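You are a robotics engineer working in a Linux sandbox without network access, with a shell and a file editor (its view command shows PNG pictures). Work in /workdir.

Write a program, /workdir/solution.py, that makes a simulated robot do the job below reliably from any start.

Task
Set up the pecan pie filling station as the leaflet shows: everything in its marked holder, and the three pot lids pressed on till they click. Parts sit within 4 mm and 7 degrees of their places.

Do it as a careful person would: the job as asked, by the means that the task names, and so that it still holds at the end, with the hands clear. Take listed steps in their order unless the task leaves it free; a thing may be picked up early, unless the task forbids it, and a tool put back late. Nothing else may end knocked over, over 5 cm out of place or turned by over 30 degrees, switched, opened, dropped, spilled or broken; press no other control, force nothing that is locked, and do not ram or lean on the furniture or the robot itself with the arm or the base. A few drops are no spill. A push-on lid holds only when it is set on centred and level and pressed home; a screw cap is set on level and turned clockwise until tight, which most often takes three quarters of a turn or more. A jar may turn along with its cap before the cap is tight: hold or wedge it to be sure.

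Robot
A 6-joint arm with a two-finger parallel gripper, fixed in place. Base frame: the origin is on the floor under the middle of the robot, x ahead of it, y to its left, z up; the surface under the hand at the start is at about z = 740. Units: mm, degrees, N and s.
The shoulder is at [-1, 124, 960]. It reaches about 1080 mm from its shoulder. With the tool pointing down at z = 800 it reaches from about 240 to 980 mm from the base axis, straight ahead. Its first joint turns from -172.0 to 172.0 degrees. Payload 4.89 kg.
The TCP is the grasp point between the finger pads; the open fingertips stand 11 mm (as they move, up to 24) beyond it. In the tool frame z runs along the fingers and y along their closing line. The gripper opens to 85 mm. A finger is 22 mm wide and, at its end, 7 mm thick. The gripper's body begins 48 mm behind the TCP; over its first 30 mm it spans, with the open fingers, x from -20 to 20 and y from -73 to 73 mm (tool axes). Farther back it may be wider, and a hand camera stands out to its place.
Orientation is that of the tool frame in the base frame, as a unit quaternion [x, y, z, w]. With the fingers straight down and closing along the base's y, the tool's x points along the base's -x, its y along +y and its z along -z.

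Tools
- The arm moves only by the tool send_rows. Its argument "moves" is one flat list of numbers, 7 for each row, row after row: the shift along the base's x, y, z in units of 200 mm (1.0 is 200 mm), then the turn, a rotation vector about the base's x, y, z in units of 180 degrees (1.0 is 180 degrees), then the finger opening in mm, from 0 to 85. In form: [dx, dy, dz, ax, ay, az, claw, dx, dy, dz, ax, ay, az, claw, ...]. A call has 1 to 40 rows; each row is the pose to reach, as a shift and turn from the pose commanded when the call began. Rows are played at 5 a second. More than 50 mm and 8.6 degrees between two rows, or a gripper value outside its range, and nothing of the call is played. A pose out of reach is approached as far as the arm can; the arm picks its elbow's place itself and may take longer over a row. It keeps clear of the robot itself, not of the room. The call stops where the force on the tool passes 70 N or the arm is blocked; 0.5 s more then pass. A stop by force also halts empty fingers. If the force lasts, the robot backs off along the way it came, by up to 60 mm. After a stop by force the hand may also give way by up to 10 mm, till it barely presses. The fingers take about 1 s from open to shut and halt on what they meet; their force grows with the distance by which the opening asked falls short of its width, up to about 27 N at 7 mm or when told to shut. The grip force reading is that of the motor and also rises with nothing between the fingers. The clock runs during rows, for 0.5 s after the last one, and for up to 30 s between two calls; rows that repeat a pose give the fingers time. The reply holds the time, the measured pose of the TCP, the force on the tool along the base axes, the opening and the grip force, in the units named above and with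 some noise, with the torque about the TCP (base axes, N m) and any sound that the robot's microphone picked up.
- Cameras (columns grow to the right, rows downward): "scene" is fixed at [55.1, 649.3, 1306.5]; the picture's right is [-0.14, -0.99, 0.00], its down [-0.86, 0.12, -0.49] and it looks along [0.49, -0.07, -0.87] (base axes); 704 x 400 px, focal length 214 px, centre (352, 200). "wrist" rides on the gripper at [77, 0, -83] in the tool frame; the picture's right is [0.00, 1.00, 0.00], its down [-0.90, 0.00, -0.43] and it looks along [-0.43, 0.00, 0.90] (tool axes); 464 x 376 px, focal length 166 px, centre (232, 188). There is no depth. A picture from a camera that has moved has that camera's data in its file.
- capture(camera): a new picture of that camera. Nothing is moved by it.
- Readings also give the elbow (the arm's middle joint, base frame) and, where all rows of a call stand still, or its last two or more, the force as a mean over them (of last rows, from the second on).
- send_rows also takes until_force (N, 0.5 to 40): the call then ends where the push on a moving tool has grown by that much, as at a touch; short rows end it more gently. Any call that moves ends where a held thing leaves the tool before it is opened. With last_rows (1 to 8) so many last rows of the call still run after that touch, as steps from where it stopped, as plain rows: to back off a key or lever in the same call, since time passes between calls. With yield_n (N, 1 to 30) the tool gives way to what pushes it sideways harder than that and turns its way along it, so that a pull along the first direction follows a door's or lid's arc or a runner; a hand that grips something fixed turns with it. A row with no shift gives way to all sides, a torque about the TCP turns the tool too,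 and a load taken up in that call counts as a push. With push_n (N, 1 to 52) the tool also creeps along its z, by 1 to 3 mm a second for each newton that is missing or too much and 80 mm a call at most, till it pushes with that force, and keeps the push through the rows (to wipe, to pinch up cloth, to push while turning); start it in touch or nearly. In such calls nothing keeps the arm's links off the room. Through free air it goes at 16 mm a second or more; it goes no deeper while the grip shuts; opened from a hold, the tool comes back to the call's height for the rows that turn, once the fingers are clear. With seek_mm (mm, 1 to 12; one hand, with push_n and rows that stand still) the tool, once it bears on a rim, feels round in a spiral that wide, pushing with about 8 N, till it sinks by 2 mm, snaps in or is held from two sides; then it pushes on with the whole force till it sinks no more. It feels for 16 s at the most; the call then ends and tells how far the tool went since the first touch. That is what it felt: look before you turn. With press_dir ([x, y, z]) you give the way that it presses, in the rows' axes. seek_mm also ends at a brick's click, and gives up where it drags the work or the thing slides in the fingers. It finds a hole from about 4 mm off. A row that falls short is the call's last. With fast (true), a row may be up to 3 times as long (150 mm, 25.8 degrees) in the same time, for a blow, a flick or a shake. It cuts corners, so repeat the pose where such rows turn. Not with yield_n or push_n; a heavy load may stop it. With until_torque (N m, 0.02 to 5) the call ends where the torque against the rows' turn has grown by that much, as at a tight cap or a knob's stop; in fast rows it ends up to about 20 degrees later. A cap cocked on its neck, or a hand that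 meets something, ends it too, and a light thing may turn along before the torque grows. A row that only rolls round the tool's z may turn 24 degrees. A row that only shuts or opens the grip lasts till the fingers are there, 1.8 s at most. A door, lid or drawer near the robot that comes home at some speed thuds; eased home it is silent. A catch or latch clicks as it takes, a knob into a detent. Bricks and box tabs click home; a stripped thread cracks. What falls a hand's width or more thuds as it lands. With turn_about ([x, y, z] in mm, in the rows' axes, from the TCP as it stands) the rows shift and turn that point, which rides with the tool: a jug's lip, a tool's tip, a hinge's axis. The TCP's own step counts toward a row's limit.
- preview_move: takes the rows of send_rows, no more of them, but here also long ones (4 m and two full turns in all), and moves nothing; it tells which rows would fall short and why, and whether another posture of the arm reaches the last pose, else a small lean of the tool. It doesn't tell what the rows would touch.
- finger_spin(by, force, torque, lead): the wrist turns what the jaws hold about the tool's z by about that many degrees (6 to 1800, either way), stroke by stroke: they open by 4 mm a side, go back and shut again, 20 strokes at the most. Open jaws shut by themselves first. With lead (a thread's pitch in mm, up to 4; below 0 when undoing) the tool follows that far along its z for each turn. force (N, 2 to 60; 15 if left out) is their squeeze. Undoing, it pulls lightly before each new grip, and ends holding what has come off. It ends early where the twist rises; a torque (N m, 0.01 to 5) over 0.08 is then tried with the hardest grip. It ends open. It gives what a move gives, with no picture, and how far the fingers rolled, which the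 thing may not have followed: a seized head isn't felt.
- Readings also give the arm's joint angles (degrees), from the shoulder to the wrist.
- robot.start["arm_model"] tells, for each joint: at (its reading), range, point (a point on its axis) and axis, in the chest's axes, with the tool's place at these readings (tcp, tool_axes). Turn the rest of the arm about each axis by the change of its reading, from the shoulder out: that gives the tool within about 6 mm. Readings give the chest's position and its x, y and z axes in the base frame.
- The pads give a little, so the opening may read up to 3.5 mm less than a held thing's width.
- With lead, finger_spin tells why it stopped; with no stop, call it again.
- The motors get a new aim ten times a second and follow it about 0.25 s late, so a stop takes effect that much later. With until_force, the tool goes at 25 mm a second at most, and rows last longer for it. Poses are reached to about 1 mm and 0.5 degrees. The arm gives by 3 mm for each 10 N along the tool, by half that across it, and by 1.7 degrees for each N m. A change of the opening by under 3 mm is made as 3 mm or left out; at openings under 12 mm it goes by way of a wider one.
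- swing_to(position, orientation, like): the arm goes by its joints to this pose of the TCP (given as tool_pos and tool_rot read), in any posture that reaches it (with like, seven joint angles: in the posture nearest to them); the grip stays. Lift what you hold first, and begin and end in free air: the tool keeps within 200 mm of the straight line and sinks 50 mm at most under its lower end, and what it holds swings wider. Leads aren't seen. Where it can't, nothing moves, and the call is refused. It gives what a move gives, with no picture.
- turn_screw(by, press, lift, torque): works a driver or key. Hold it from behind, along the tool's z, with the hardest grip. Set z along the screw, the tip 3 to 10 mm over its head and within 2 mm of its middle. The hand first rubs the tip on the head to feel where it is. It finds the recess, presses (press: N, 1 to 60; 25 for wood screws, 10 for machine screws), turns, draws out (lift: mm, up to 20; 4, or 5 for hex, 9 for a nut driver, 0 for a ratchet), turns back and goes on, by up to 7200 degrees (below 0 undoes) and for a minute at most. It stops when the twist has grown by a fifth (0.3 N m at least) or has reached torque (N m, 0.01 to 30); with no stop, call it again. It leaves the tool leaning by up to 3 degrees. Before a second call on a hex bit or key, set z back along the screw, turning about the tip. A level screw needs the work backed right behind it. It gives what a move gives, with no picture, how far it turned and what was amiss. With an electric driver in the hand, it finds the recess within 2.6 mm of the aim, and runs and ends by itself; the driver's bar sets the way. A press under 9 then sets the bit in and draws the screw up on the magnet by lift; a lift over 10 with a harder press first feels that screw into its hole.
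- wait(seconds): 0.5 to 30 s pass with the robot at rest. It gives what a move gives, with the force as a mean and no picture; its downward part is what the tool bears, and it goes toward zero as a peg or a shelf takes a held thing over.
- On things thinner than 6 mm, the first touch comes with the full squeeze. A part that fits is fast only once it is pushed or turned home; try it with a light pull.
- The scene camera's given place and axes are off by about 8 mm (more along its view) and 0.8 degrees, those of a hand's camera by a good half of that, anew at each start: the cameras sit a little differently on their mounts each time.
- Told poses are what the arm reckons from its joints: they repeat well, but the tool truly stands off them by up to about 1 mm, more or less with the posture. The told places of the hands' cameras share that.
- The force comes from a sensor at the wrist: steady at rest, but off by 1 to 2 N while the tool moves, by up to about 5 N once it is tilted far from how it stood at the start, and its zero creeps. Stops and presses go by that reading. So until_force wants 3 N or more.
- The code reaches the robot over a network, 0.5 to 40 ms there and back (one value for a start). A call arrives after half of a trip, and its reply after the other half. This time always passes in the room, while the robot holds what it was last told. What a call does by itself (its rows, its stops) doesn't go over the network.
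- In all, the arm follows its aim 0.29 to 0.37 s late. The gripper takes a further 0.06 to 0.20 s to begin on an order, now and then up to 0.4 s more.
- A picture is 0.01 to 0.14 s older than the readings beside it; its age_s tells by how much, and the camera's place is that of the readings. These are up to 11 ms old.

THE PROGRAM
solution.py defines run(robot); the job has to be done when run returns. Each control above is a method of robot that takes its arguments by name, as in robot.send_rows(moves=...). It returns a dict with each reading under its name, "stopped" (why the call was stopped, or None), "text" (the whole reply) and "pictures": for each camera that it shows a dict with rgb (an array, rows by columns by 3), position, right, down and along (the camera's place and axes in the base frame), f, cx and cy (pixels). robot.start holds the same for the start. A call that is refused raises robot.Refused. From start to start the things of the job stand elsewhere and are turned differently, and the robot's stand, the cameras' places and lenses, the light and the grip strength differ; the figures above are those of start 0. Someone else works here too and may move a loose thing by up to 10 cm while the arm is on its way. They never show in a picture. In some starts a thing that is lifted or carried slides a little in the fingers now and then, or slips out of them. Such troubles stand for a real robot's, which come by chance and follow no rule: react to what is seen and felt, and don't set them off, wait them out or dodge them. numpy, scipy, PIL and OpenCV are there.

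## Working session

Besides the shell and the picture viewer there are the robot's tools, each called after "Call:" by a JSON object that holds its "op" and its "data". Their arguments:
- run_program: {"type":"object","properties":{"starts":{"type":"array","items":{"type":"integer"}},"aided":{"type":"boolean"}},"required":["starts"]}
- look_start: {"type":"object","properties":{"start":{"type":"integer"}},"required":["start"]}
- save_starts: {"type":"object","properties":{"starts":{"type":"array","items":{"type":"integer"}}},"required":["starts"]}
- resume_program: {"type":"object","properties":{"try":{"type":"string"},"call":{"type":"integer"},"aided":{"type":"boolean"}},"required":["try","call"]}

Start 0 reads:
time: 0.0
tool_pos: [456.7, 346.2, 1083.3]
tool_rot: [0.0, 1.0, 0.0, 0.0]
wrist_force: [0.0, 0.0, 0.0]
ft_torque: [0.0, 0.0, 0.0]
opening: 85.1
grip_force: 0.1
joint angles: [26.4, 2.9, 0.0, 95.8, 98.7, 90.0, 26.4]
elbow: [76.1, 15.9, 1384.0]
chest position: [0.1, 0.1, 960.1]
chest axes: [[1.0, 0.0, 0.0], [0.0, 1.0, 0.0], [0.0, 0.0, 1.0]]
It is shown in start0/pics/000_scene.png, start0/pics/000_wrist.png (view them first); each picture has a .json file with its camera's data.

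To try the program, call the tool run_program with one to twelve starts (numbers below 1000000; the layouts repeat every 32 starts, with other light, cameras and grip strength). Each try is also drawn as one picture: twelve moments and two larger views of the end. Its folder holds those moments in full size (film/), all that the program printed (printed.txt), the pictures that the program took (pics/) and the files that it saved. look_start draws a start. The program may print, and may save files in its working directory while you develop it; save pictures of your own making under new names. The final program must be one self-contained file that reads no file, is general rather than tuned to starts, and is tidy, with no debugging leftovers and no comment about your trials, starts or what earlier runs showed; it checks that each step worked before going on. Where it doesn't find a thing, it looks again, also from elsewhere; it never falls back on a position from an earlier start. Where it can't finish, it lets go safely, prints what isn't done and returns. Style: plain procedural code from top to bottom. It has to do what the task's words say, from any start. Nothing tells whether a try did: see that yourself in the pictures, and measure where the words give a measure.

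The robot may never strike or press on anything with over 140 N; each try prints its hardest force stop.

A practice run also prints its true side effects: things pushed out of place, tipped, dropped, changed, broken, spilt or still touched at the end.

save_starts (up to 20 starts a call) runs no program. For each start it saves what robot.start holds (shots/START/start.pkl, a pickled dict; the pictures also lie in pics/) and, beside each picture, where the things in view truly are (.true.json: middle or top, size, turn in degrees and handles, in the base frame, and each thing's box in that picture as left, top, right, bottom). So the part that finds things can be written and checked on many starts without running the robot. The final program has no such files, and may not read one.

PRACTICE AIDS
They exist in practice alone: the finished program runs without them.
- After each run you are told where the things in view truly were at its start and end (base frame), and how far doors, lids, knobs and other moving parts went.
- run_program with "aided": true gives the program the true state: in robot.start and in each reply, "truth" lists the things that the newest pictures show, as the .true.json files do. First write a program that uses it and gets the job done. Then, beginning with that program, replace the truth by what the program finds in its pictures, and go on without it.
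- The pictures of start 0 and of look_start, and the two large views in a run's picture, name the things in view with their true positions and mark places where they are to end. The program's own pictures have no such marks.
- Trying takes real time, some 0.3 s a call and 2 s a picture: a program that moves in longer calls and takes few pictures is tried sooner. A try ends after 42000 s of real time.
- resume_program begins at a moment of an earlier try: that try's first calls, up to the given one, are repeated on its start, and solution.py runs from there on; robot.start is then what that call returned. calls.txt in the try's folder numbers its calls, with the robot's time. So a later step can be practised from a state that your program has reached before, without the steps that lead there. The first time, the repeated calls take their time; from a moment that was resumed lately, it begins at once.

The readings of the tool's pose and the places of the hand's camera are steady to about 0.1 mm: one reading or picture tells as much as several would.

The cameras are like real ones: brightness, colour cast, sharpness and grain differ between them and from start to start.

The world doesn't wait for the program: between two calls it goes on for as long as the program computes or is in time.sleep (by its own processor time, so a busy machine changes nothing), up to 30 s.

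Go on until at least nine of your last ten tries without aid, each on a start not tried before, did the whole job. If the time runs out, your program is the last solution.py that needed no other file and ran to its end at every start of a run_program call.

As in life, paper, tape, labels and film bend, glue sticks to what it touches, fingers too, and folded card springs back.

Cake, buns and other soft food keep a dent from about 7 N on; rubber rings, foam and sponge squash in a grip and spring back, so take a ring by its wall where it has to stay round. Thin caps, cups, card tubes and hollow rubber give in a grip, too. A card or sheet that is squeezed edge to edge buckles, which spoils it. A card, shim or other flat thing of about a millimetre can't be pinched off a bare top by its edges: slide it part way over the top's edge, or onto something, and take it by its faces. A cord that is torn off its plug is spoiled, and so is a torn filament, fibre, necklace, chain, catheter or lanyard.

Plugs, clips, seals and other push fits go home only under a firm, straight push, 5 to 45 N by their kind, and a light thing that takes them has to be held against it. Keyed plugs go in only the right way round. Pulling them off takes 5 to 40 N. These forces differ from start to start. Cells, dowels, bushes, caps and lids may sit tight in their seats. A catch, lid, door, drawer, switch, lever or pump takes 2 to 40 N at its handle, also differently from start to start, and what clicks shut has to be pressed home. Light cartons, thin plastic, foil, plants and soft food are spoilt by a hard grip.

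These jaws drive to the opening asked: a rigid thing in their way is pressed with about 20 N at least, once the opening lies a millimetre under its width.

```bash
cd /workdir && ls -laR . | head -50 && cat start0/pics/*.json && nproc && free -g && python3 -c "import cv2, scipy, numpy, PIL; print(cv2.__version__, scipy.__version__, numpy.__version__, PIL.__version__)"
```

```text
.:
total 16
drwxr-xr-x  4 agent agent 4096 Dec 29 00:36 .
drwxr-xr-x 22 root  root  4096 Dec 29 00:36 ..
drwxr-xr-x  2 agent agent 4096 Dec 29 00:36 pics
drwxr-xr-x  3 agent agent 4096 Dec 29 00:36 start0

./pics:
total 8
drwxr-xr-x 2 agent agent 4096 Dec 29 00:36 .
drwxr-xr-x 4 agent agent 4096 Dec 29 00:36 ..

./start0:
total 12
drwxr-xr-x 3 agent agent 4096 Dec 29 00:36 .
drwxr-xr-x 4 agent agent 4096 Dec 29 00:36 ..
drwxr-xr-x 2 agent agent 4096 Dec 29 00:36 pics

./start0/pics:
total 792
drwxr-xr-x 2 agent agent   4096 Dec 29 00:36 .
drwxr-xr-x 3 agent agent   4096 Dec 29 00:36 ..
-rw-r--r-- 1 agent agent    194 Jan  1  1970 000_scene.json
-rw-r--r-- 1 agent agent 484838 Jan  1  1970 000_scene.png
-rw-r--r-- 1 agent agent    192 Jan  1  1970 000_wrist.json
-rw-r--r-- 1 agent agent 305707 Jan  1  1970 000_wrist.png
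{"position": [55.1, 649.3, 1306.5], "right": [-0.1366, -0.9906, 0.0], "down": [-0.863, 0.119, -0.4909], "along": [0.4863, -0.0671, -0.8712], "f": 214.5, "cx": 352.0, "cy": 200.0, "age_s": 0.048}{"position": [380.0, 345.5, 1166.0], "right": [0.001, 1.0, 0.0003], "down": [0.9029, -0.0011, 0.4298], "along": [0.4298, -0.0001, -0.9029], "f": 166.3, "cx": 232.0, "cy": 188.0, "age_s": 0.05}2
               total        used        free      shared  buff/cache   available
Mem:               3           0           3           0           0           3
Swap:              0           0           0
4.12.0 1.16.1 2.3.5 12.3.0
```

View /workdir/start0/pics/000_scene.png

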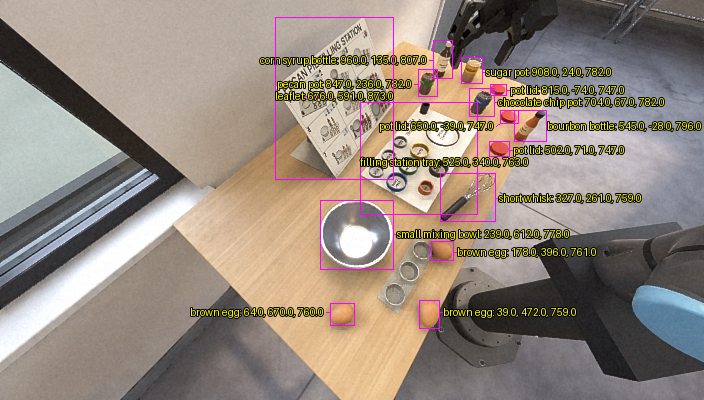

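View /workdir/start0/pics/000_wrist.png

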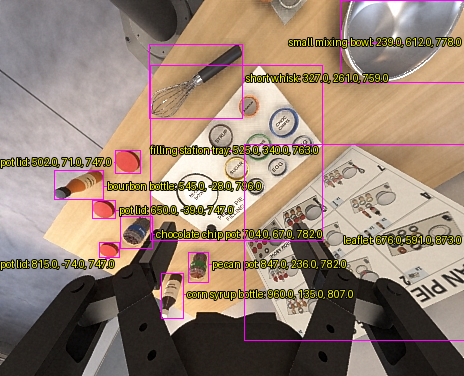

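Call:
{"op": "save_starts", "data": {"starts": [0,1,2,3,4,5,6,7,8,9,10,11,12,13,14,15]}}

```text
shots/0: start.pkl, pics/000_scene.true.json, pics/000_wrist.true.json
shots/1: start.pkl, pics/000_scene.true.json, pics/000_wrist.true.json
shots/2: start.pkl, pics/000_scene.true.json, pics/000_wrist.true.json
shots/3: start.pkl, pics/000_scene.true.json, pics/000_wrist.true.json
shots/4: start.pkl, pics/000_scene.true.json, pics/000_wrist.true.json
shots/5: start.pkl, pics/000_scene.true.json, pics/000_wrist.true.json
shots/6: start.pkl, pics/000_scene.true.json, pics/000_wrist.true.json
shots/7: start.pkl, pics/000_scene.true.json, pics/000_wrist.true.json
shots/8: start.pkl, pics/000_scene.true.json, pics/000_wrist.true.json
shots/9: start.pkl, pics/000_scene.true.json, pics/000_wrist.true.json
shots/10: start.pkl, pics/000_scene.true.json, pics/000_wrist.true.json
shots/11: start.pkl, pics/000_scene.true.json, pics/000_wrist.true.json
shots/12: start.pkl, pics/000_scene.true.json, pics/000_wrist.true.json
shots/13: start.pkl, pics/000_scene.true.json, pics/000_wrist.true.json
shots/14: start.pkl, pics/000_scene.true.json, pics/000_wrist.true.json
shots/15: start.pkl, pics/000_scene.true.json, pics/000_wrist.true.json
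```

Call:
{"op": "look_start", "data": {"start": 1}}

```text
time: 0.0
tool_pos: [95.7, 521.0, 1027.6]
tool_rot: [0.0, 1.0, 0.0, 0.0]
wrist_force: [0.0, 0.0, 0.0]
ft_torque: [0.0, 0.0, 0.0]
opening: 85.2
grip_force: 0.1
joint angles: [71.2, 4.0, 0.0, 103.0, 107.0, 90.0, 71.2]
elbow: [63.0, 29.9, 1384.0]
chest position: [-0.0, -0.1, 959.8]
chest axes: [[1.0, 0.0, 0.0], [0.0, 1.0, 0.0], [0.0, 0.0, 1.0]]
pictures: runs/002_start1/pics/000_scene.png, runs/002_start1/pics/000_wrist.png
```

Call:
{"op": "save_starts", "data": {"starts": [16,17,18,19,20,21,22,23,24,25,26,27,28,29,30,31]}}

```text
shots/16: start.pkl, pics/000_scene.true.json, pics/000_wrist.true.json
shots/17: start.pkl, pics/000_scene.true.json, pics/000_wrist.true.json
shots/18: start.pkl, pics/000_scene.true.json, pics/000_wrist.true.json
shots/19: start.pkl, pics/000_scene.true.json, pics/000_wrist.true.json
shots/20: start.pkl, pics/000_scene.true.json, pics/000_wrist.true.json
shots/21: start.pkl, pics/000_scene.true.json, pics/000_wrist.true.json
shots/22: start.pkl, pics/000_scene.true.json, pics/000_wrist.true.json
shots/23: start.pkl, pics/000_scene.true.json, pics/000_wrist.true.json
shots/24: start.pkl, pics/000_scene.true.json, pics/000_wrist.true.json
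shots/25: start.pkl, pics/000_scene.true.json, pics/000_wrist.true.json
shots/26: start.pkl, pics/000_scene.true.json, pics/000_wrist.true.json
shots/27: start.pkl, pics/000_scene.true.json, pics/000_wrist.true.json
shots/28: start.pkl, pics/000_scene.true.json, pics/000_wrist.true.json
shots/29: start.pkl, pics/000_scene.true.json, pics/000_wrist.true.json
shots/30: start.pkl, pics/000_scene.true.json, pics/000_wrist.true.json
shots/31: start.pkl, pics/000_scene.true.json, pics/000_wrist.true.json
```

```bash
cd /workdir && ls -R shots/0 runs; cat shots/0/pics/000_scene.true.json; echo; cat shots/0/pics/000_wrist.true.json; python3 -c "
import pickle
d=pickle.load(open('shots/0/start.pkl','rb'))
for k,v in d.items():
    if k=='pictures':
        for c,p in v.items(): print(c,{a:(b if a!='rgb' else b.shape) for a,b in p.items()})
    else: print(k,v)
"
```

```text
runs:
002_start1

runs/002_start1:
pics

runs/002_start1/pics:
000_scene.json
000_scene.png
000_wrist.json
000_wrist.png

shots/0:
pics
start.pkl

shots/0/pics:
000_scene.json
000_scene.png
000_scene.true.json
000_wrist.json
000_wrist.png
000_wrist.true.json
{"time_s": 0.0, "things": [{"name": "filling station tray", "centre": [525.0, 340.0, 763.0], "size": [420.0, 236.0, 46.0], "yaw": 137.0, "tilt": 0, "foot_top_z": [740.0, 786.0], "box": [360, 102, 477, 214]}, {"name": "small mixing bowl", "centre": [239.0, 612.0, 778.0], "size": [169.0, 169.0, 76.0], "yaw": 134.0, "tilt": 0, "foot_top_z": [740.0, 816.0], "box": [320, 200, 393, 269]}, {"name": "brown egg", "centre": [39.0, 472.0, 759.0], "size": [43.0, 43.0, 57.0], "yaw": -121.0, "tilt": 98, "foot_top_z": [728.0, 791.0], "box": [419, 300, 439, 328]}, {"name": "brown egg", "centre": [64.0, 670.0, 760.0], "size": [43.0, 43.0, 57.0], "yaw": 155.0, "tilt": 104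, "foot_top_z": [727.0, 792.0], "box": [330, 303, 354, 325]}, {"name": "brown egg", "centre": [178.0, 396.0, 761.0], "size": [43.0, 43.0, 57.0], "yaw": 131.0, "tilt": 82, "foot_top_z": [730.0, 793.0], "box": [431, 241, 453, 260]}, {"name": "sugar pot", "centre": [908.0, 24.0, 782.0], "size": [54.0, 54.0, 84.0], "yaw": 48.0, "tilt": 0, "foot_top_z": [740.0, 824.0], "box": [461, 57, 482, 83]}, {"name": "pecan pot", "centre": [847.0, 236.0, 782.0], "size": [54.0, 54.0, 84.0], "yaw": 162.0, "tilt": 0, "foot_top_z": [740.0, 824.0], "box": [418, 69, 437, 96]}, {"name": "chocolate chip pot", "centre": [704.0, 67.0, 782.0], "size": [54.0, 54.0, 84.0], "yaw": -5.0, "tilt": 0, "foot_top_z": [740.0, 824.0], "box": [469, 88, 494, 116]}, {"name": "corn syrup bottle", "centre": [960.0, 135.0, 807.0], "size": [48.0, 48.0, 135.0], "yaw": 96.0, "tilt": 0, "foot_top_z": [740.0, 875.0], "box": [433, 40, 452, 78]}, {"name": "bourbon bottle", "centre": [545.0, -28.0, 796.0], "size": [34.0, 34.0, 112.0], "yaw": -12.0, "tilt": 0, "foot_top_z": [740.0, 852.0], "box": [514, 110, 546, 141]}, {"name": "short whisk", "centre": [327.0, 261.0, 759.0], "size": [52.0, 52.0, 227.0], "yaw": -58.0, "tilt": 86, "foot_top_z": [725.0, 794.0], "box": [440, 173, 495, 221]}, {"name": "pot lid", "centre": [502.0, 71.0, 747.0], "size": [59.0, 59.0, 14.0], "yaw": -65.0, "tilt": 0, "foot_top_z": [740.0, 754.0], "box": [489, 141, 509, 156]}, {"name": "pot lid", "centre": [650.0, -39.0, 747.0], "size": [59.0, 59.0, 14.0], "yaw": 156.0, "tilt": 0, "foot_top_z": [740.0, 754.0], "box": [500, 110, 518, 123]}, {"name": "pot lid", "centre": [815.0, -74.0, 747.0], "size": [59.0, 59.0, 14.0], "yaw": -180.0, "tilt": 0, "foot_top_z": [740.0, 754.0], "box": [490, 84, 506, 95]}, {"name": "leaflet", "centre": [676.0, 591.0, 873.0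], "size": [420.0, 193.0, 265.0], "yaw": -38.0, "tilt": 0, "foot_top_z": [740.0, 1005.0], "box": [275, 17, 393, 179]}]}
{"time_s": 0.0, "things": [{"name": "filling station tray", "centre": [525.0, 340.0, 763.0], "size": [420.0, 236.0, 46.0], "yaw": 137.0, "tilt": 0, "foot_top_z": [740.0, 786.0], "box": [150, 65, 322, 240]}, {"name": "small mixing bowl", "centre": [239.0, 612.0, 778.0], "size": [169.0, 169.0, 76.0], "yaw": 134.0, "tilt": 0, "foot_top_z": [740.0, 816.0], "box": [340, 0, 464, 82]}, {"name": "brown egg", "centre": [39.0, 472.0, 759.0], "size": [43.0, 43.0, 57.0], "yaw": -121.0, "tilt": 98, "foot_top_z": [728.0, 791.0]}, {"name": "brown egg", "centre": [64.0, 670.0, 760.0], "size": [43.0, 43.0, 57.0], "yaw": 155.0, "tilt": 104, "foot_top_z": [727.0, 792.0]}, {"name": "brown egg", "centre": [178.0, 396.0, 761.0], "size": [43.0, 43.0, 57.0], "yaw": 131.0, "tilt": 82, "foot_top_z": [730.0, 793.0]}, {"name": "sugar pot", "centre": [908.0, 24.0, 782.0], "size": [54.0, 54.0, 84.0], "yaw": 48.0, "tilt": 0, "foot_top_z": [740.0, 824.0]}, {"name": "pecan pot", "centre": [847.0, 236.0, 782.0], "size": [54.0, 54.0, 84.0], "yaw": 162.0, "tilt": 0, "foot_top_z": [740.0, 824.0], "box": [188, 252, 208, 282]}, {"name": "chocolate chip pot", "centre": [704.0, 67.0, 782.0], "size": [54.0, 54.0, 84.0], "yaw": -5.0, "tilt": 0, "foot_top_z": [740.0, 824.0], "box": [120, 216, 152, 248]}, {"name": "corn syrup bottle", "centre": [960.0, 135.0, 807.0], "size": [48.0, 48.0, 135.0], "yaw": 96.0, "tilt": 0, "foot_top_z": [740.0, 875.0], "box": [161, 273, 183, 318]}, {"name": "bourbon bottle", "centre": [545.0, -28.0, 796.0], "size": [34.0, 34.0, 112.0], "yaw": -12.0, "tilt": 0, "foot_top_z": [740.0, 852.0], "box": [54, 170, 103, 199]}, {"name": "short whisk", "centre": [327.0, 261.0, 759.0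], "size": [52.0, 52.0, 227.0], "yaw": -58.0, "tilt": 86, "foot_top_z": [725.0, 794.0], "box": [149, 44, 242, 118]}, {"name": "pot lid", "centre": [502.0, 71.0, 747.0], "size": [59.0, 59.0, 14.0], "yaw": -65.0, "tilt": 0, "foot_top_z": [740.0, 754.0], "box": [115, 150, 140, 173]}, {"name": "pot lid", "centre": [650.0, -39.0, 747.0], "size": [59.0, 59.0, 14.0], "yaw": 156.0, "tilt": 0, "foot_top_z": [740.0, 754.0], "box": [92, 200, 115, 218]}, {"name": "pot lid", "centre": [815.0, -74.0, 747.0], "size": [59.0, 59.0, 14.0], "yaw": -180.0, "tilt": 0, "foot_top_z": [740.0, 754.0], "box": [99, 242, 119, 257]}, {"name": "leaflet", "centre": [676.0, 591.0, 873.0], "size": [420.0, 193.0, 265.0], "yaw": -38.0, "tilt": 0, "foot_top_z": [740.0, 1005.0], "box": [244, 144, 464, 340]}]}stopped None
text time: 0.0
tool_pos: [456.7, 346.2, 1083.3]
tool_rot: [0.0, 1.0, 0.0, 0.0]
wrist_force: [0.0, 0.0, 0.0]
ft_torque: [0.0, 0.0, 0.0]
opening: 85.1
grip_force: 0.1
joint angles: [26.4, 2.9, 0.0, 95.8, 98.7, 90.0, 26.4]
elbow: [76.1, 15.9, 1384.0]
chest position: [0.1, 0.1, 960.1]
chest axes: [[1.0, 0.0, 0.0], [0.0, 1.0, 0.0], [0.0, 0.0, 1.0]]
time 0.0
tool_pos [456.7, 346.2, 1083.3]
tool_rot [0.0, 1.0, 0.0, 0.0]
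wrist_force [0.0, 0.0, 0.0]
ft_torque [0.0, 0.0, 0.0]
opening 85.1
grip_force 0.1
joint angles [26.4, 2.9, 0.0, 95.8, 98.7, 90.0, 26.4]
elbow [76.1, 15.9, 1384.0]
chest position [0.1, 0.1, 960.1]
chest axes [[1.0, 0.0, 0.0], [0.0, 1.0, 0.0], [0.0, 0.0, 1.0]]
scene {'position': array([  55.1,  649.3, 1306.5]), 'right': array([-0.1366, -0.9906,  0.    ]), 'down': array([-0.863 ,  0.119 , -0.4909]), 'along': array([ 0.4863, -0.0671, -0.8712]), 'f': 214.5, 'cx': 352.0, 'cy': 200.0, 'age_s': 0.048, 'rgb': (400, 704, 3)}
wrist {'position': array([ 380. ,  345.5, 1166. ]), 'right': array([1.e-03, 1.e+00, 3.e-04]), 'down': array([ 0.9029, -0.0011,  0.4298]), 'along': array([ 4.298e-01, -1.000e-04, -9.029e-01]), 'f': 166.3, 'cx': 232.0, 'cy': 188.0, 'age_s': 0.05, 'rgb': (376, 464, 3)}
arm_model {'at': [26.36, 2.91, 0.0, 95.77, 98.69, 89.98, 26.37], 'range': [[-170.0, 170.0], [-95.0, 112.0], [0.0, 0.0], [2.0, 164.0], [-66.0, 273.0], [-170.0, 170.0], [-175.0, 175.0]], 'point': [[60.0, 0.0, 0.0], [-1.3, 123.7, 0.0], [-1.3, 123.7, 0.0], [76.2, 15.9, 424.5], [423.5, 187.9, 365.2], [367.1, 301.7, 365.2], [456.7, 346.1, 265.3]], 'axis': [[0.0, 0.0, 1.0], [-0.444, 0.896, 0.0], [0.0, 0.0, 0.0], [-0.444, 0.896, 0.0], [0.444, -0.896, 0.0], [-0.896, -0.444, -0.0001], [0.0, 0.0004, -1.0]], 'slides': [False, False, False, False, False, False, False], 'tcp': [456.7, 346.2, 123.2], 'tool_axes': [[-1.0, 0.0001, 0.0], [0.0001, 1.0, 0.0004], [0.0, 0.0004, -1.0]]}
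```

View /workdir/runs/002_start1/pics/000_scene.png

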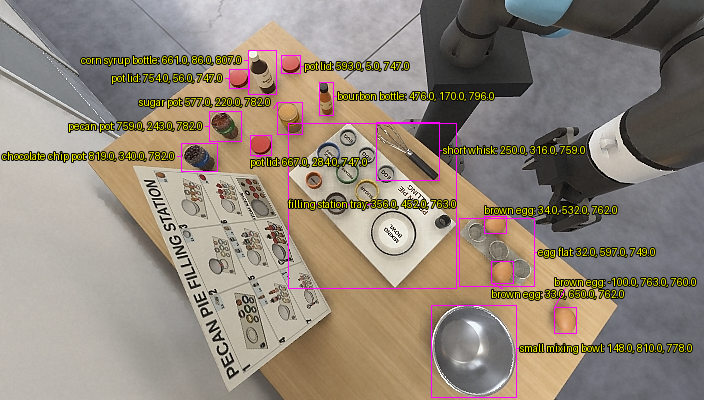

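View /workdir/runs/002_start1/pics/000_wrist.png

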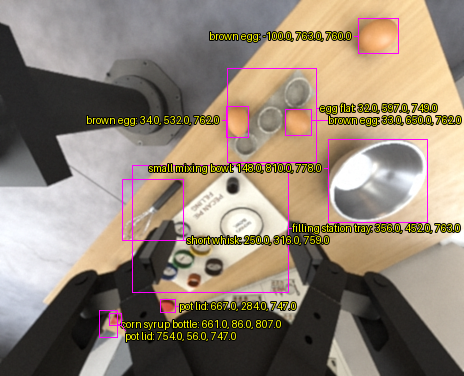

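```bash
cd /workdir && mkdir -p dev view && cat > dev/mont.py <<'E'
import pickle, numpy as np, cv2, json
for k in range(4):
    ims=[]
    for s in range(k*8,k*8+8):
        d=pickle.load(open(f'shots/{s}/start.pkl','rb'))
        im=d['pictures']['scene']['rgb'].copy()
        im=cv2.resize(im,(704,400))
        cv2.putText(im,str(s),(5,25),0,0.9,(255,255,0),2)
        ims.append(im)
    m=np.vstack([np.hstack(ims[i*2:i*2+2]) for i in range(4)])
    cv2.imwrite(f'view/mont{k}.png',m[...,::-1])
for s in range(32):
    d=pickle.load(open(f'shots/{s}/start.pkl','rb'))
    t=json.load(open(f'shots/{s}/pics/000_scene.true.json'))['things']
    t2=json.load(open(f'shots/{s}/pics/000_wrist.true.json'))['things']
    p=d['pictures']
    print(s,d['tool_pos'],d['tool_rot'],p['scene']['position'],p['scene']['f'],p['wrist']['f'],p['scene']['rgb'].shape,p['wrist']['rgb'].shape,len(t),d['chest position'], d['arm_model']['point'][0])
    print('    ',[(x['name'],x['centre'],x['size'],x['yaw']) for x in t if 'tray' in x['name'] or 'leaf' in x['name']])
E
python3 dev/mont.py
```

```text
0 [456.7, 346.2, 1083.3] [0.0, 1.0, 0.0, 0.0] [  55.1  649.3 1306.5] 214.5 166.3 (400, 704, 3) (376, 464, 3) 15 [0.1, 0.1, 960.1] [60.0, 0.0, 0.0]
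     [('filling station tray', [525.0, 340.0, 763.0], [420.0, 236.0, 46.0], 137.0), ('leaflet', [676.0, 591.0, 873.0], [420.0, 193.0, 265.0], -38.0)]
1 [95.7, 521.0, 1027.6] [0.0, 1.0, 0.0, 0.0] [ 400.   647.3 1465.5] 271.6 166.3 (400, 704, 3) (376, 464, 3) 15 [-0.0, -0.1, 959.8] [60.0, 0.0, 0.0]
     [('filling station tray', [356.0, 452.0, 763.0], [420.0, 236.0, 46.0], -47.0)]
2 [457.6, 310.7, 993.6] [-0.001, 1.0, 0.0, -0.001] [  49.4  648.  1305.3] 214.5 166.3 (400, 704, 3) (376, 464, 3) 15 [-0.0, 0.1, 960.1] [60.0, 0.0, 0.0]
     [('filling station tray', [378.0, 419.0, 763.0], [420.0, 236.0, 46.0], -44.0), ('leaflet', [584.0, 585.0, 873.0], [420.0, 193.0, 265.0], -48.0)]
3 [213.5, 431.6, 994.0] [0.0, 1.0, 0.0, 0.0] [ 399.4  648.7 1305.2] 214.5 166.3 (400, 704, 3) (376, 464, 3) 16 [-0.1, 0.0, 960.0] [60.0, 0.0, 0.0]
     [('filling station tray', [374.0, 487.0, 763.0], [420.0, 236.0, 46.0], -42.0), ('leaflet', [526.0, 702.0, 873.0], [420.0, 193.0, 265.0], -47.0)]
4 [569.5, 114.7, 1005.5] [0.0, 1.0, 0.0, -0.001] [ 395.9  646.5 1466.1] 228.1 166.3 (400, 704, 3) (376, 464, 3) 14 [0.1, 0.1, 959.9] [60.0, 0.0, 0.0]
     [('filling station tray', [495.0, 430.0, 763.0], [420.0, 236.0, 46.0], -46.0)]
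5 [387.9, 476.6, 1016.2] [0.0, 1.0, 0.0, 0.0] [  53.2 -642.5 1469.1] 288.6 166.3 (400, 704, 3) (376, 464, 3) 16 [0.0, -0.1, 959.9] [60.0, 0.0, 0.0]
     [('filling station tray', [539.0, 414.0, 763.0], [420.0, 236.0, 46.0], -43.0), ('leaflet', [709.0, 627.0, 873.0], [420.0, 193.0, 265.0], -42.0)]
6 [433.8, 227.6, 1045.4] [0.0, 1.0, 0.0, -0.001] [ 398.1  497.6 1305.6] 253.0 166.3 (400, 704, 3) (376, 464, 3) 14 [-0.1, -0.0, 960.1] [60.0, 0.0, 0.0]
     [('filling station tray', [336.0, 467.0, 763.0], [420.0, 236.0, 46.0], -45.0)]
7 [450.1, -75.9, 1003.7] [-0.001, 1.0, -0.001, 0.0] [ 398.8  497.4 1465.5] 225.4 166.3 (400, 704, 3) (376, 464, 3) 14 [-0.0, -0.1, 960.0] [60.0, 0.0, 0.0]
     [('filling station tray', [478.0, 482.0, 763.0], [420.0, 236.0, 46.0], -46.0)]
8 [392.6, 293.5, 1003.1] [-0.001, 1.0, 0.0, -0.001] [  53.4  504.7 1466.9] 229.8 166.3 (400, 704, 3) (376, 464, 3) 14 [0.2, -0.0, 959.9] [60.0, 0.0, 0.0]
     [('filling station tray', [421.0, 581.0, 763.0], [420.0, 236.0, 46.0], -42.0)]
9 [432.0, 341.5, 987.0] [-0.001, 1.0, 0.001, 0.001] [ 400.  -494.5 1466.2] 238.6 166.3 (400, 704, 3) (376, 464, 3) 15 [0.0, 0.1, 959.9] [60.0, 0.0, 0.0]
     [('filling station tray', [361.0, 459.0, 763.0], [420.0, 236.0, 46.0], -46.0), ('leaflet', [549.0, 648.0, 873.0], [420.0, 193.0, 265.0], -48.0)]
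10 [391.7, 247.5, 1059.6] [-0.001, 1.0, -0.002, 0.0] [ 400.2  500.  1305.2] 214.5 166.3 (400, 704, 3) (376, 464, 3) 14 [-0.1, -0.1, 960.2] [60.0, 0.0, 0.0]
     [('filling station tray', [446.0, 386.0, 763.0], [420.0, 236.0, 46.0], -49.0)]
11 [105.7, 447.8, 1060.8] [0.0, 1.0, 0.0, 0.0] [ 399.8  648.4 1464.8] 305.6 166.3 (400, 704, 3) (376, 464, 3) 15 [-0.0, 0.1, 959.9] [60.0, 0.0, 0.0]
     [('filling station tray', [558.0, 538.0, 763.0], [420.0, 236.0, 46.0], -46.0)]
12 [254.2, 591.7, 1061.1] [0.0, 1.0, 0.001, 0.0] [  55.3  502.1 1306.8] 269.8 166.3 (400, 704, 3) (376, 464, 3) 15 [-0.2, 0.0, 960.0] [60.0, 0.0, 0.0]
     [('filling station tray', [513.0, 496.0, 763.0], [420.0, 236.0, 46.0], -45.0)]
13 [584.6, 177.3, 1026.9] [0.0, 1.0, 0.0, 0.0] [ 220.2  645.7 1466.1] 263.9 166.3 (400, 704, 3) (376, 464, 3) 14 [0.1, 0.1, 960.2] [60.0, 0.0, 0.0]
     [('filling station tray', [529.0, 465.0, 763.0], [420.0, 236.0, 46.0], -48.0)]
14 [535.1, 165.5, 1049.4] [0.0, 1.0, 0.0, 0.0] [ 223.4  651.7 1465.8] 214.5 166.3 (400, 704, 3) (376, 464, 3) 14 [-0.1, 0.1, 960.0] [60.0, 0.0, 0.0]
     [('filling station tray', [477.0, 460.0, 763.0], [420.0, 236.0, 46.0], -45.0)]
15 [643.8, -22.7, 1021.4] [0.0, 1.0, 0.0, 0.0] [ 223.6  648.1 1466. ] 214.5 166.3 (400, 704, 3) (376, 464, 3) 14 [0.1, 0.0, 959.9] [60.0, 0.0, 0.0]
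     [('filling station tray', [521.0, 504.0, 763.0], [420.0, 236.0, 46.0], 135.0)]
16 [458.8, 373.7, 1028.6] [-0.001, 1.0, 0.0, -0.001] [ 401.2 -493.2 1467.7] 308.6 166.3 (400, 704, 3) (376, 464, 3) 15 [-0.1, 0.1, 960.1] [60.0, 0.0, 0.0]
     [('filling station tray', [365.0, 482.0, 763.0], [420.0, 236.0, 46.0], -54.0), ('leaflet', [580.0, 712.0, 873.0], [420.0, 193.0, 265.0], -41.0)]
17 [350.3, 407.4, 1088.4] [0.0, 1.0, 0.0, 0.0] [ 224.7 -642.9 1469.5] 259.9 166.3 (400, 704, 3) (376, 464, 3) 15 [0.1, -0.0, 960.1] [60.0, 0.0, 0.0]
     [('filling station tray', [490.0, 417.0, 763.0], [420.0, 236.0, 46.0], -42.0)]
18 [164.0, 473.4, 1028.1] [0.0, 1.0, 0.0, 0.0] [ 399.   499.3 1465.2] 260.3 166.3 (400, 704, 3) (376, 464, 3) 15 [-0.1, -0.0, 960.0] [60.0, 0.0, 0.0]
     [('filling station tray', [474.0, 485.0, 763.0], [420.0, 236.0, 46.0], -50.0)]
19 [310.9, 450.6, 1014.4] [0.0, 1.0, -0.001, -0.001] [  49.1 -639.9 1472.9] 214.5 166.3 (400, 704, 3) (376, 464, 3) 15 [-0.0, -0.0, 960.1] [60.0, 0.0, 0.0]
     [('filling station tray', [478.0, 456.0, 763.0], [420.0, 236.0, 46.0], 142.0)]
20 [484.2, -28.3, 982.9] [-0.001, 1.0, -0.001, 0.0] [ 225.5 -497.3 1307.2] 270.2 166.3 (400, 704, 3) (376, 464, 3) 16 [-0.1, -0.1, 959.9] [60.0, 0.0, 0.0]
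     [('filling station tray', [620.0, -48.0, 763.0], [420.0, 236.0, 46.0], -90.0), ('leaflet', [883.0, -145.0, 873.0], [420.0, 193.0, 265.0], -84.0)]
21 [595.5, -218.8, 1045.2] [-0.001, 1.0, -0.001, 0.0] [ 223.  -494.1 1307.5] 295.6 166.3 (400, 704, 3) (376, 464, 3) 14 [0.0, 0.0, 959.9] [60.0, 0.0, 0.0]
     [('filling station tray', [635.0, 50.0, 763.0], [420.0, 236.0, 46.0], -90.0)]
22 [362.3, 495.6, 1061.4] [0.0, 1.0, 0.0, 0.0] [  51.5 -492.5 1468.5] 307.3 166.3 (400, 704, 3) (376, 464, 3) 16 [0.0, -0.1, 959.8] [60.0, 0.0, 0.0]
     [('filling station tray', [473.0, 441.0, 763.0], [420.0, 236.0, 46.0], -47.0), ('leaflet', [718.0, 628.0, 873.0], [420.0, 193.0, 265.0], -36.0)]
23 [537.4, 159.0, 1047.4] [0.001, 1.0, 0.002, -0.001] [ 222.7  649.3 1465.5] 214.5 166.3 (400, 704, 3) (376, 464, 3) 14 [0.1, -0.2, 960.1] [60.0, 0.0, 0.0]
     [('filling station tray', [404.0, 489.0, 763.0], [420.0, 236.0, 46.0], -42.0)]
24 [546.9, 122.5, 1053.1] [-0.001, 1.0, 0.0, 0.001] [ 401.2  644.3 1306.9] 214.5 166.3 (400, 704, 3) (376, 464, 3) 16 [0.0, 0.1, 960.1] [60.0, 0.0, 0.0]
     [('filling station tray', [602.0, 18.0, 763.0], [420.0, 236.0, 46.0], -98.0), ('leaflet', [898.0, 126.0, 873.0], [420.0, 193.0, 265.0], -90.0)]
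25 [521.8, 203.4, 1036.7] [0.0, 1.0, 0.0, -0.001] [  57.   650.5 1307.9] 226.9 166.3 (400, 704, 3) (376, 464, 3) 14 [0.0, -0.1, 960.0] [60.0, 0.0, 0.0]
     [('filling station tray', [449.0, 378.0, 763.0], [420.0, 236.0, 46.0], -45.0)]
26 [589.5, -109.4, 1023.7] [0.0, 1.0, 0.0, 0.0] [ 221.5  497.3 1465.6] 214.5 166.3 (400, 704, 3) (376, 464, 3) 14 [0.2, 0.0, 960.0] [60.0, 0.0, 0.0]
     [('filling station tray', [506.0, 385.0, 763.0], [420.0, 236.0, 46.0], -45.0)]
27 [398.4, 269.4, 1011.1] [0.0, 1.0, 0.0, -0.001] [ 395.7  646.5 1466.8] 214.5 166.3 (400, 704, 3) (376, 464, 3) 14 [0.1, 0.1, 960.0] [60.0, 0.0, 0.0]
     [('filling station tray', [432.0, 375.0, 763.0], [420.0, 236.0, 46.0], -48.0)]
28 [388.5, -324.0, 987.0] [-0.001, 1.0, 0.0, 0.0] [ 405.1  496.9 1307. ] 214.5 166.3 (400, 704, 3) (376, 464, 3) 14 [-0.2, -0.0, 959.8] [60.0, 0.0, 0.0]
     [('filling station tray', [655.0, 107.0, 763.0], [420.0, 236.0, 46.0], -98.0)]
29 [202.2, 517.0, 1050.1] [0.0, 1.0, 0.0, 0.0] [ 215.7 -491.7 1470.8] 214.5 166.3 (400, 704, 3) (376, 464, 3) 15 [0.1, -0.0, 960.0] [60.0, 0.0, 0.0]
     [('filling station tray', [343.0, 484.0, 763.0], [420.0, 236.0, 46.0], -45.0)]
30 [560.1, 22.5, 1037.7] [0.0, 1.0, 0.0, 0.0] [ 399.7  497.3 1465.5] 214.5 166.3 (400, 704, 3) (376, 464, 3) 14 [0.1, 0.0, 959.9] [60.0, 0.0, 0.0]
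     [('filling station tray', [544.0, 559.0, 763.0], [420.0, 236.0, 46.0], -50.0)]
31 [552.9, 90.2, 1053.6] [0.0, 1.0, 0.0, 0.0] [ 221.7  646.9 1465.7] 214.5 166.3 (400, 704, 3) (376, 464, 3) 14 [-0.1, 0.2, 960.0] [60.0, 0.0, 0.0]
     [('filling station tray', [500.0, 437.0, 763.0], [420.0, 236.0, 46.0], -45.0)]
```

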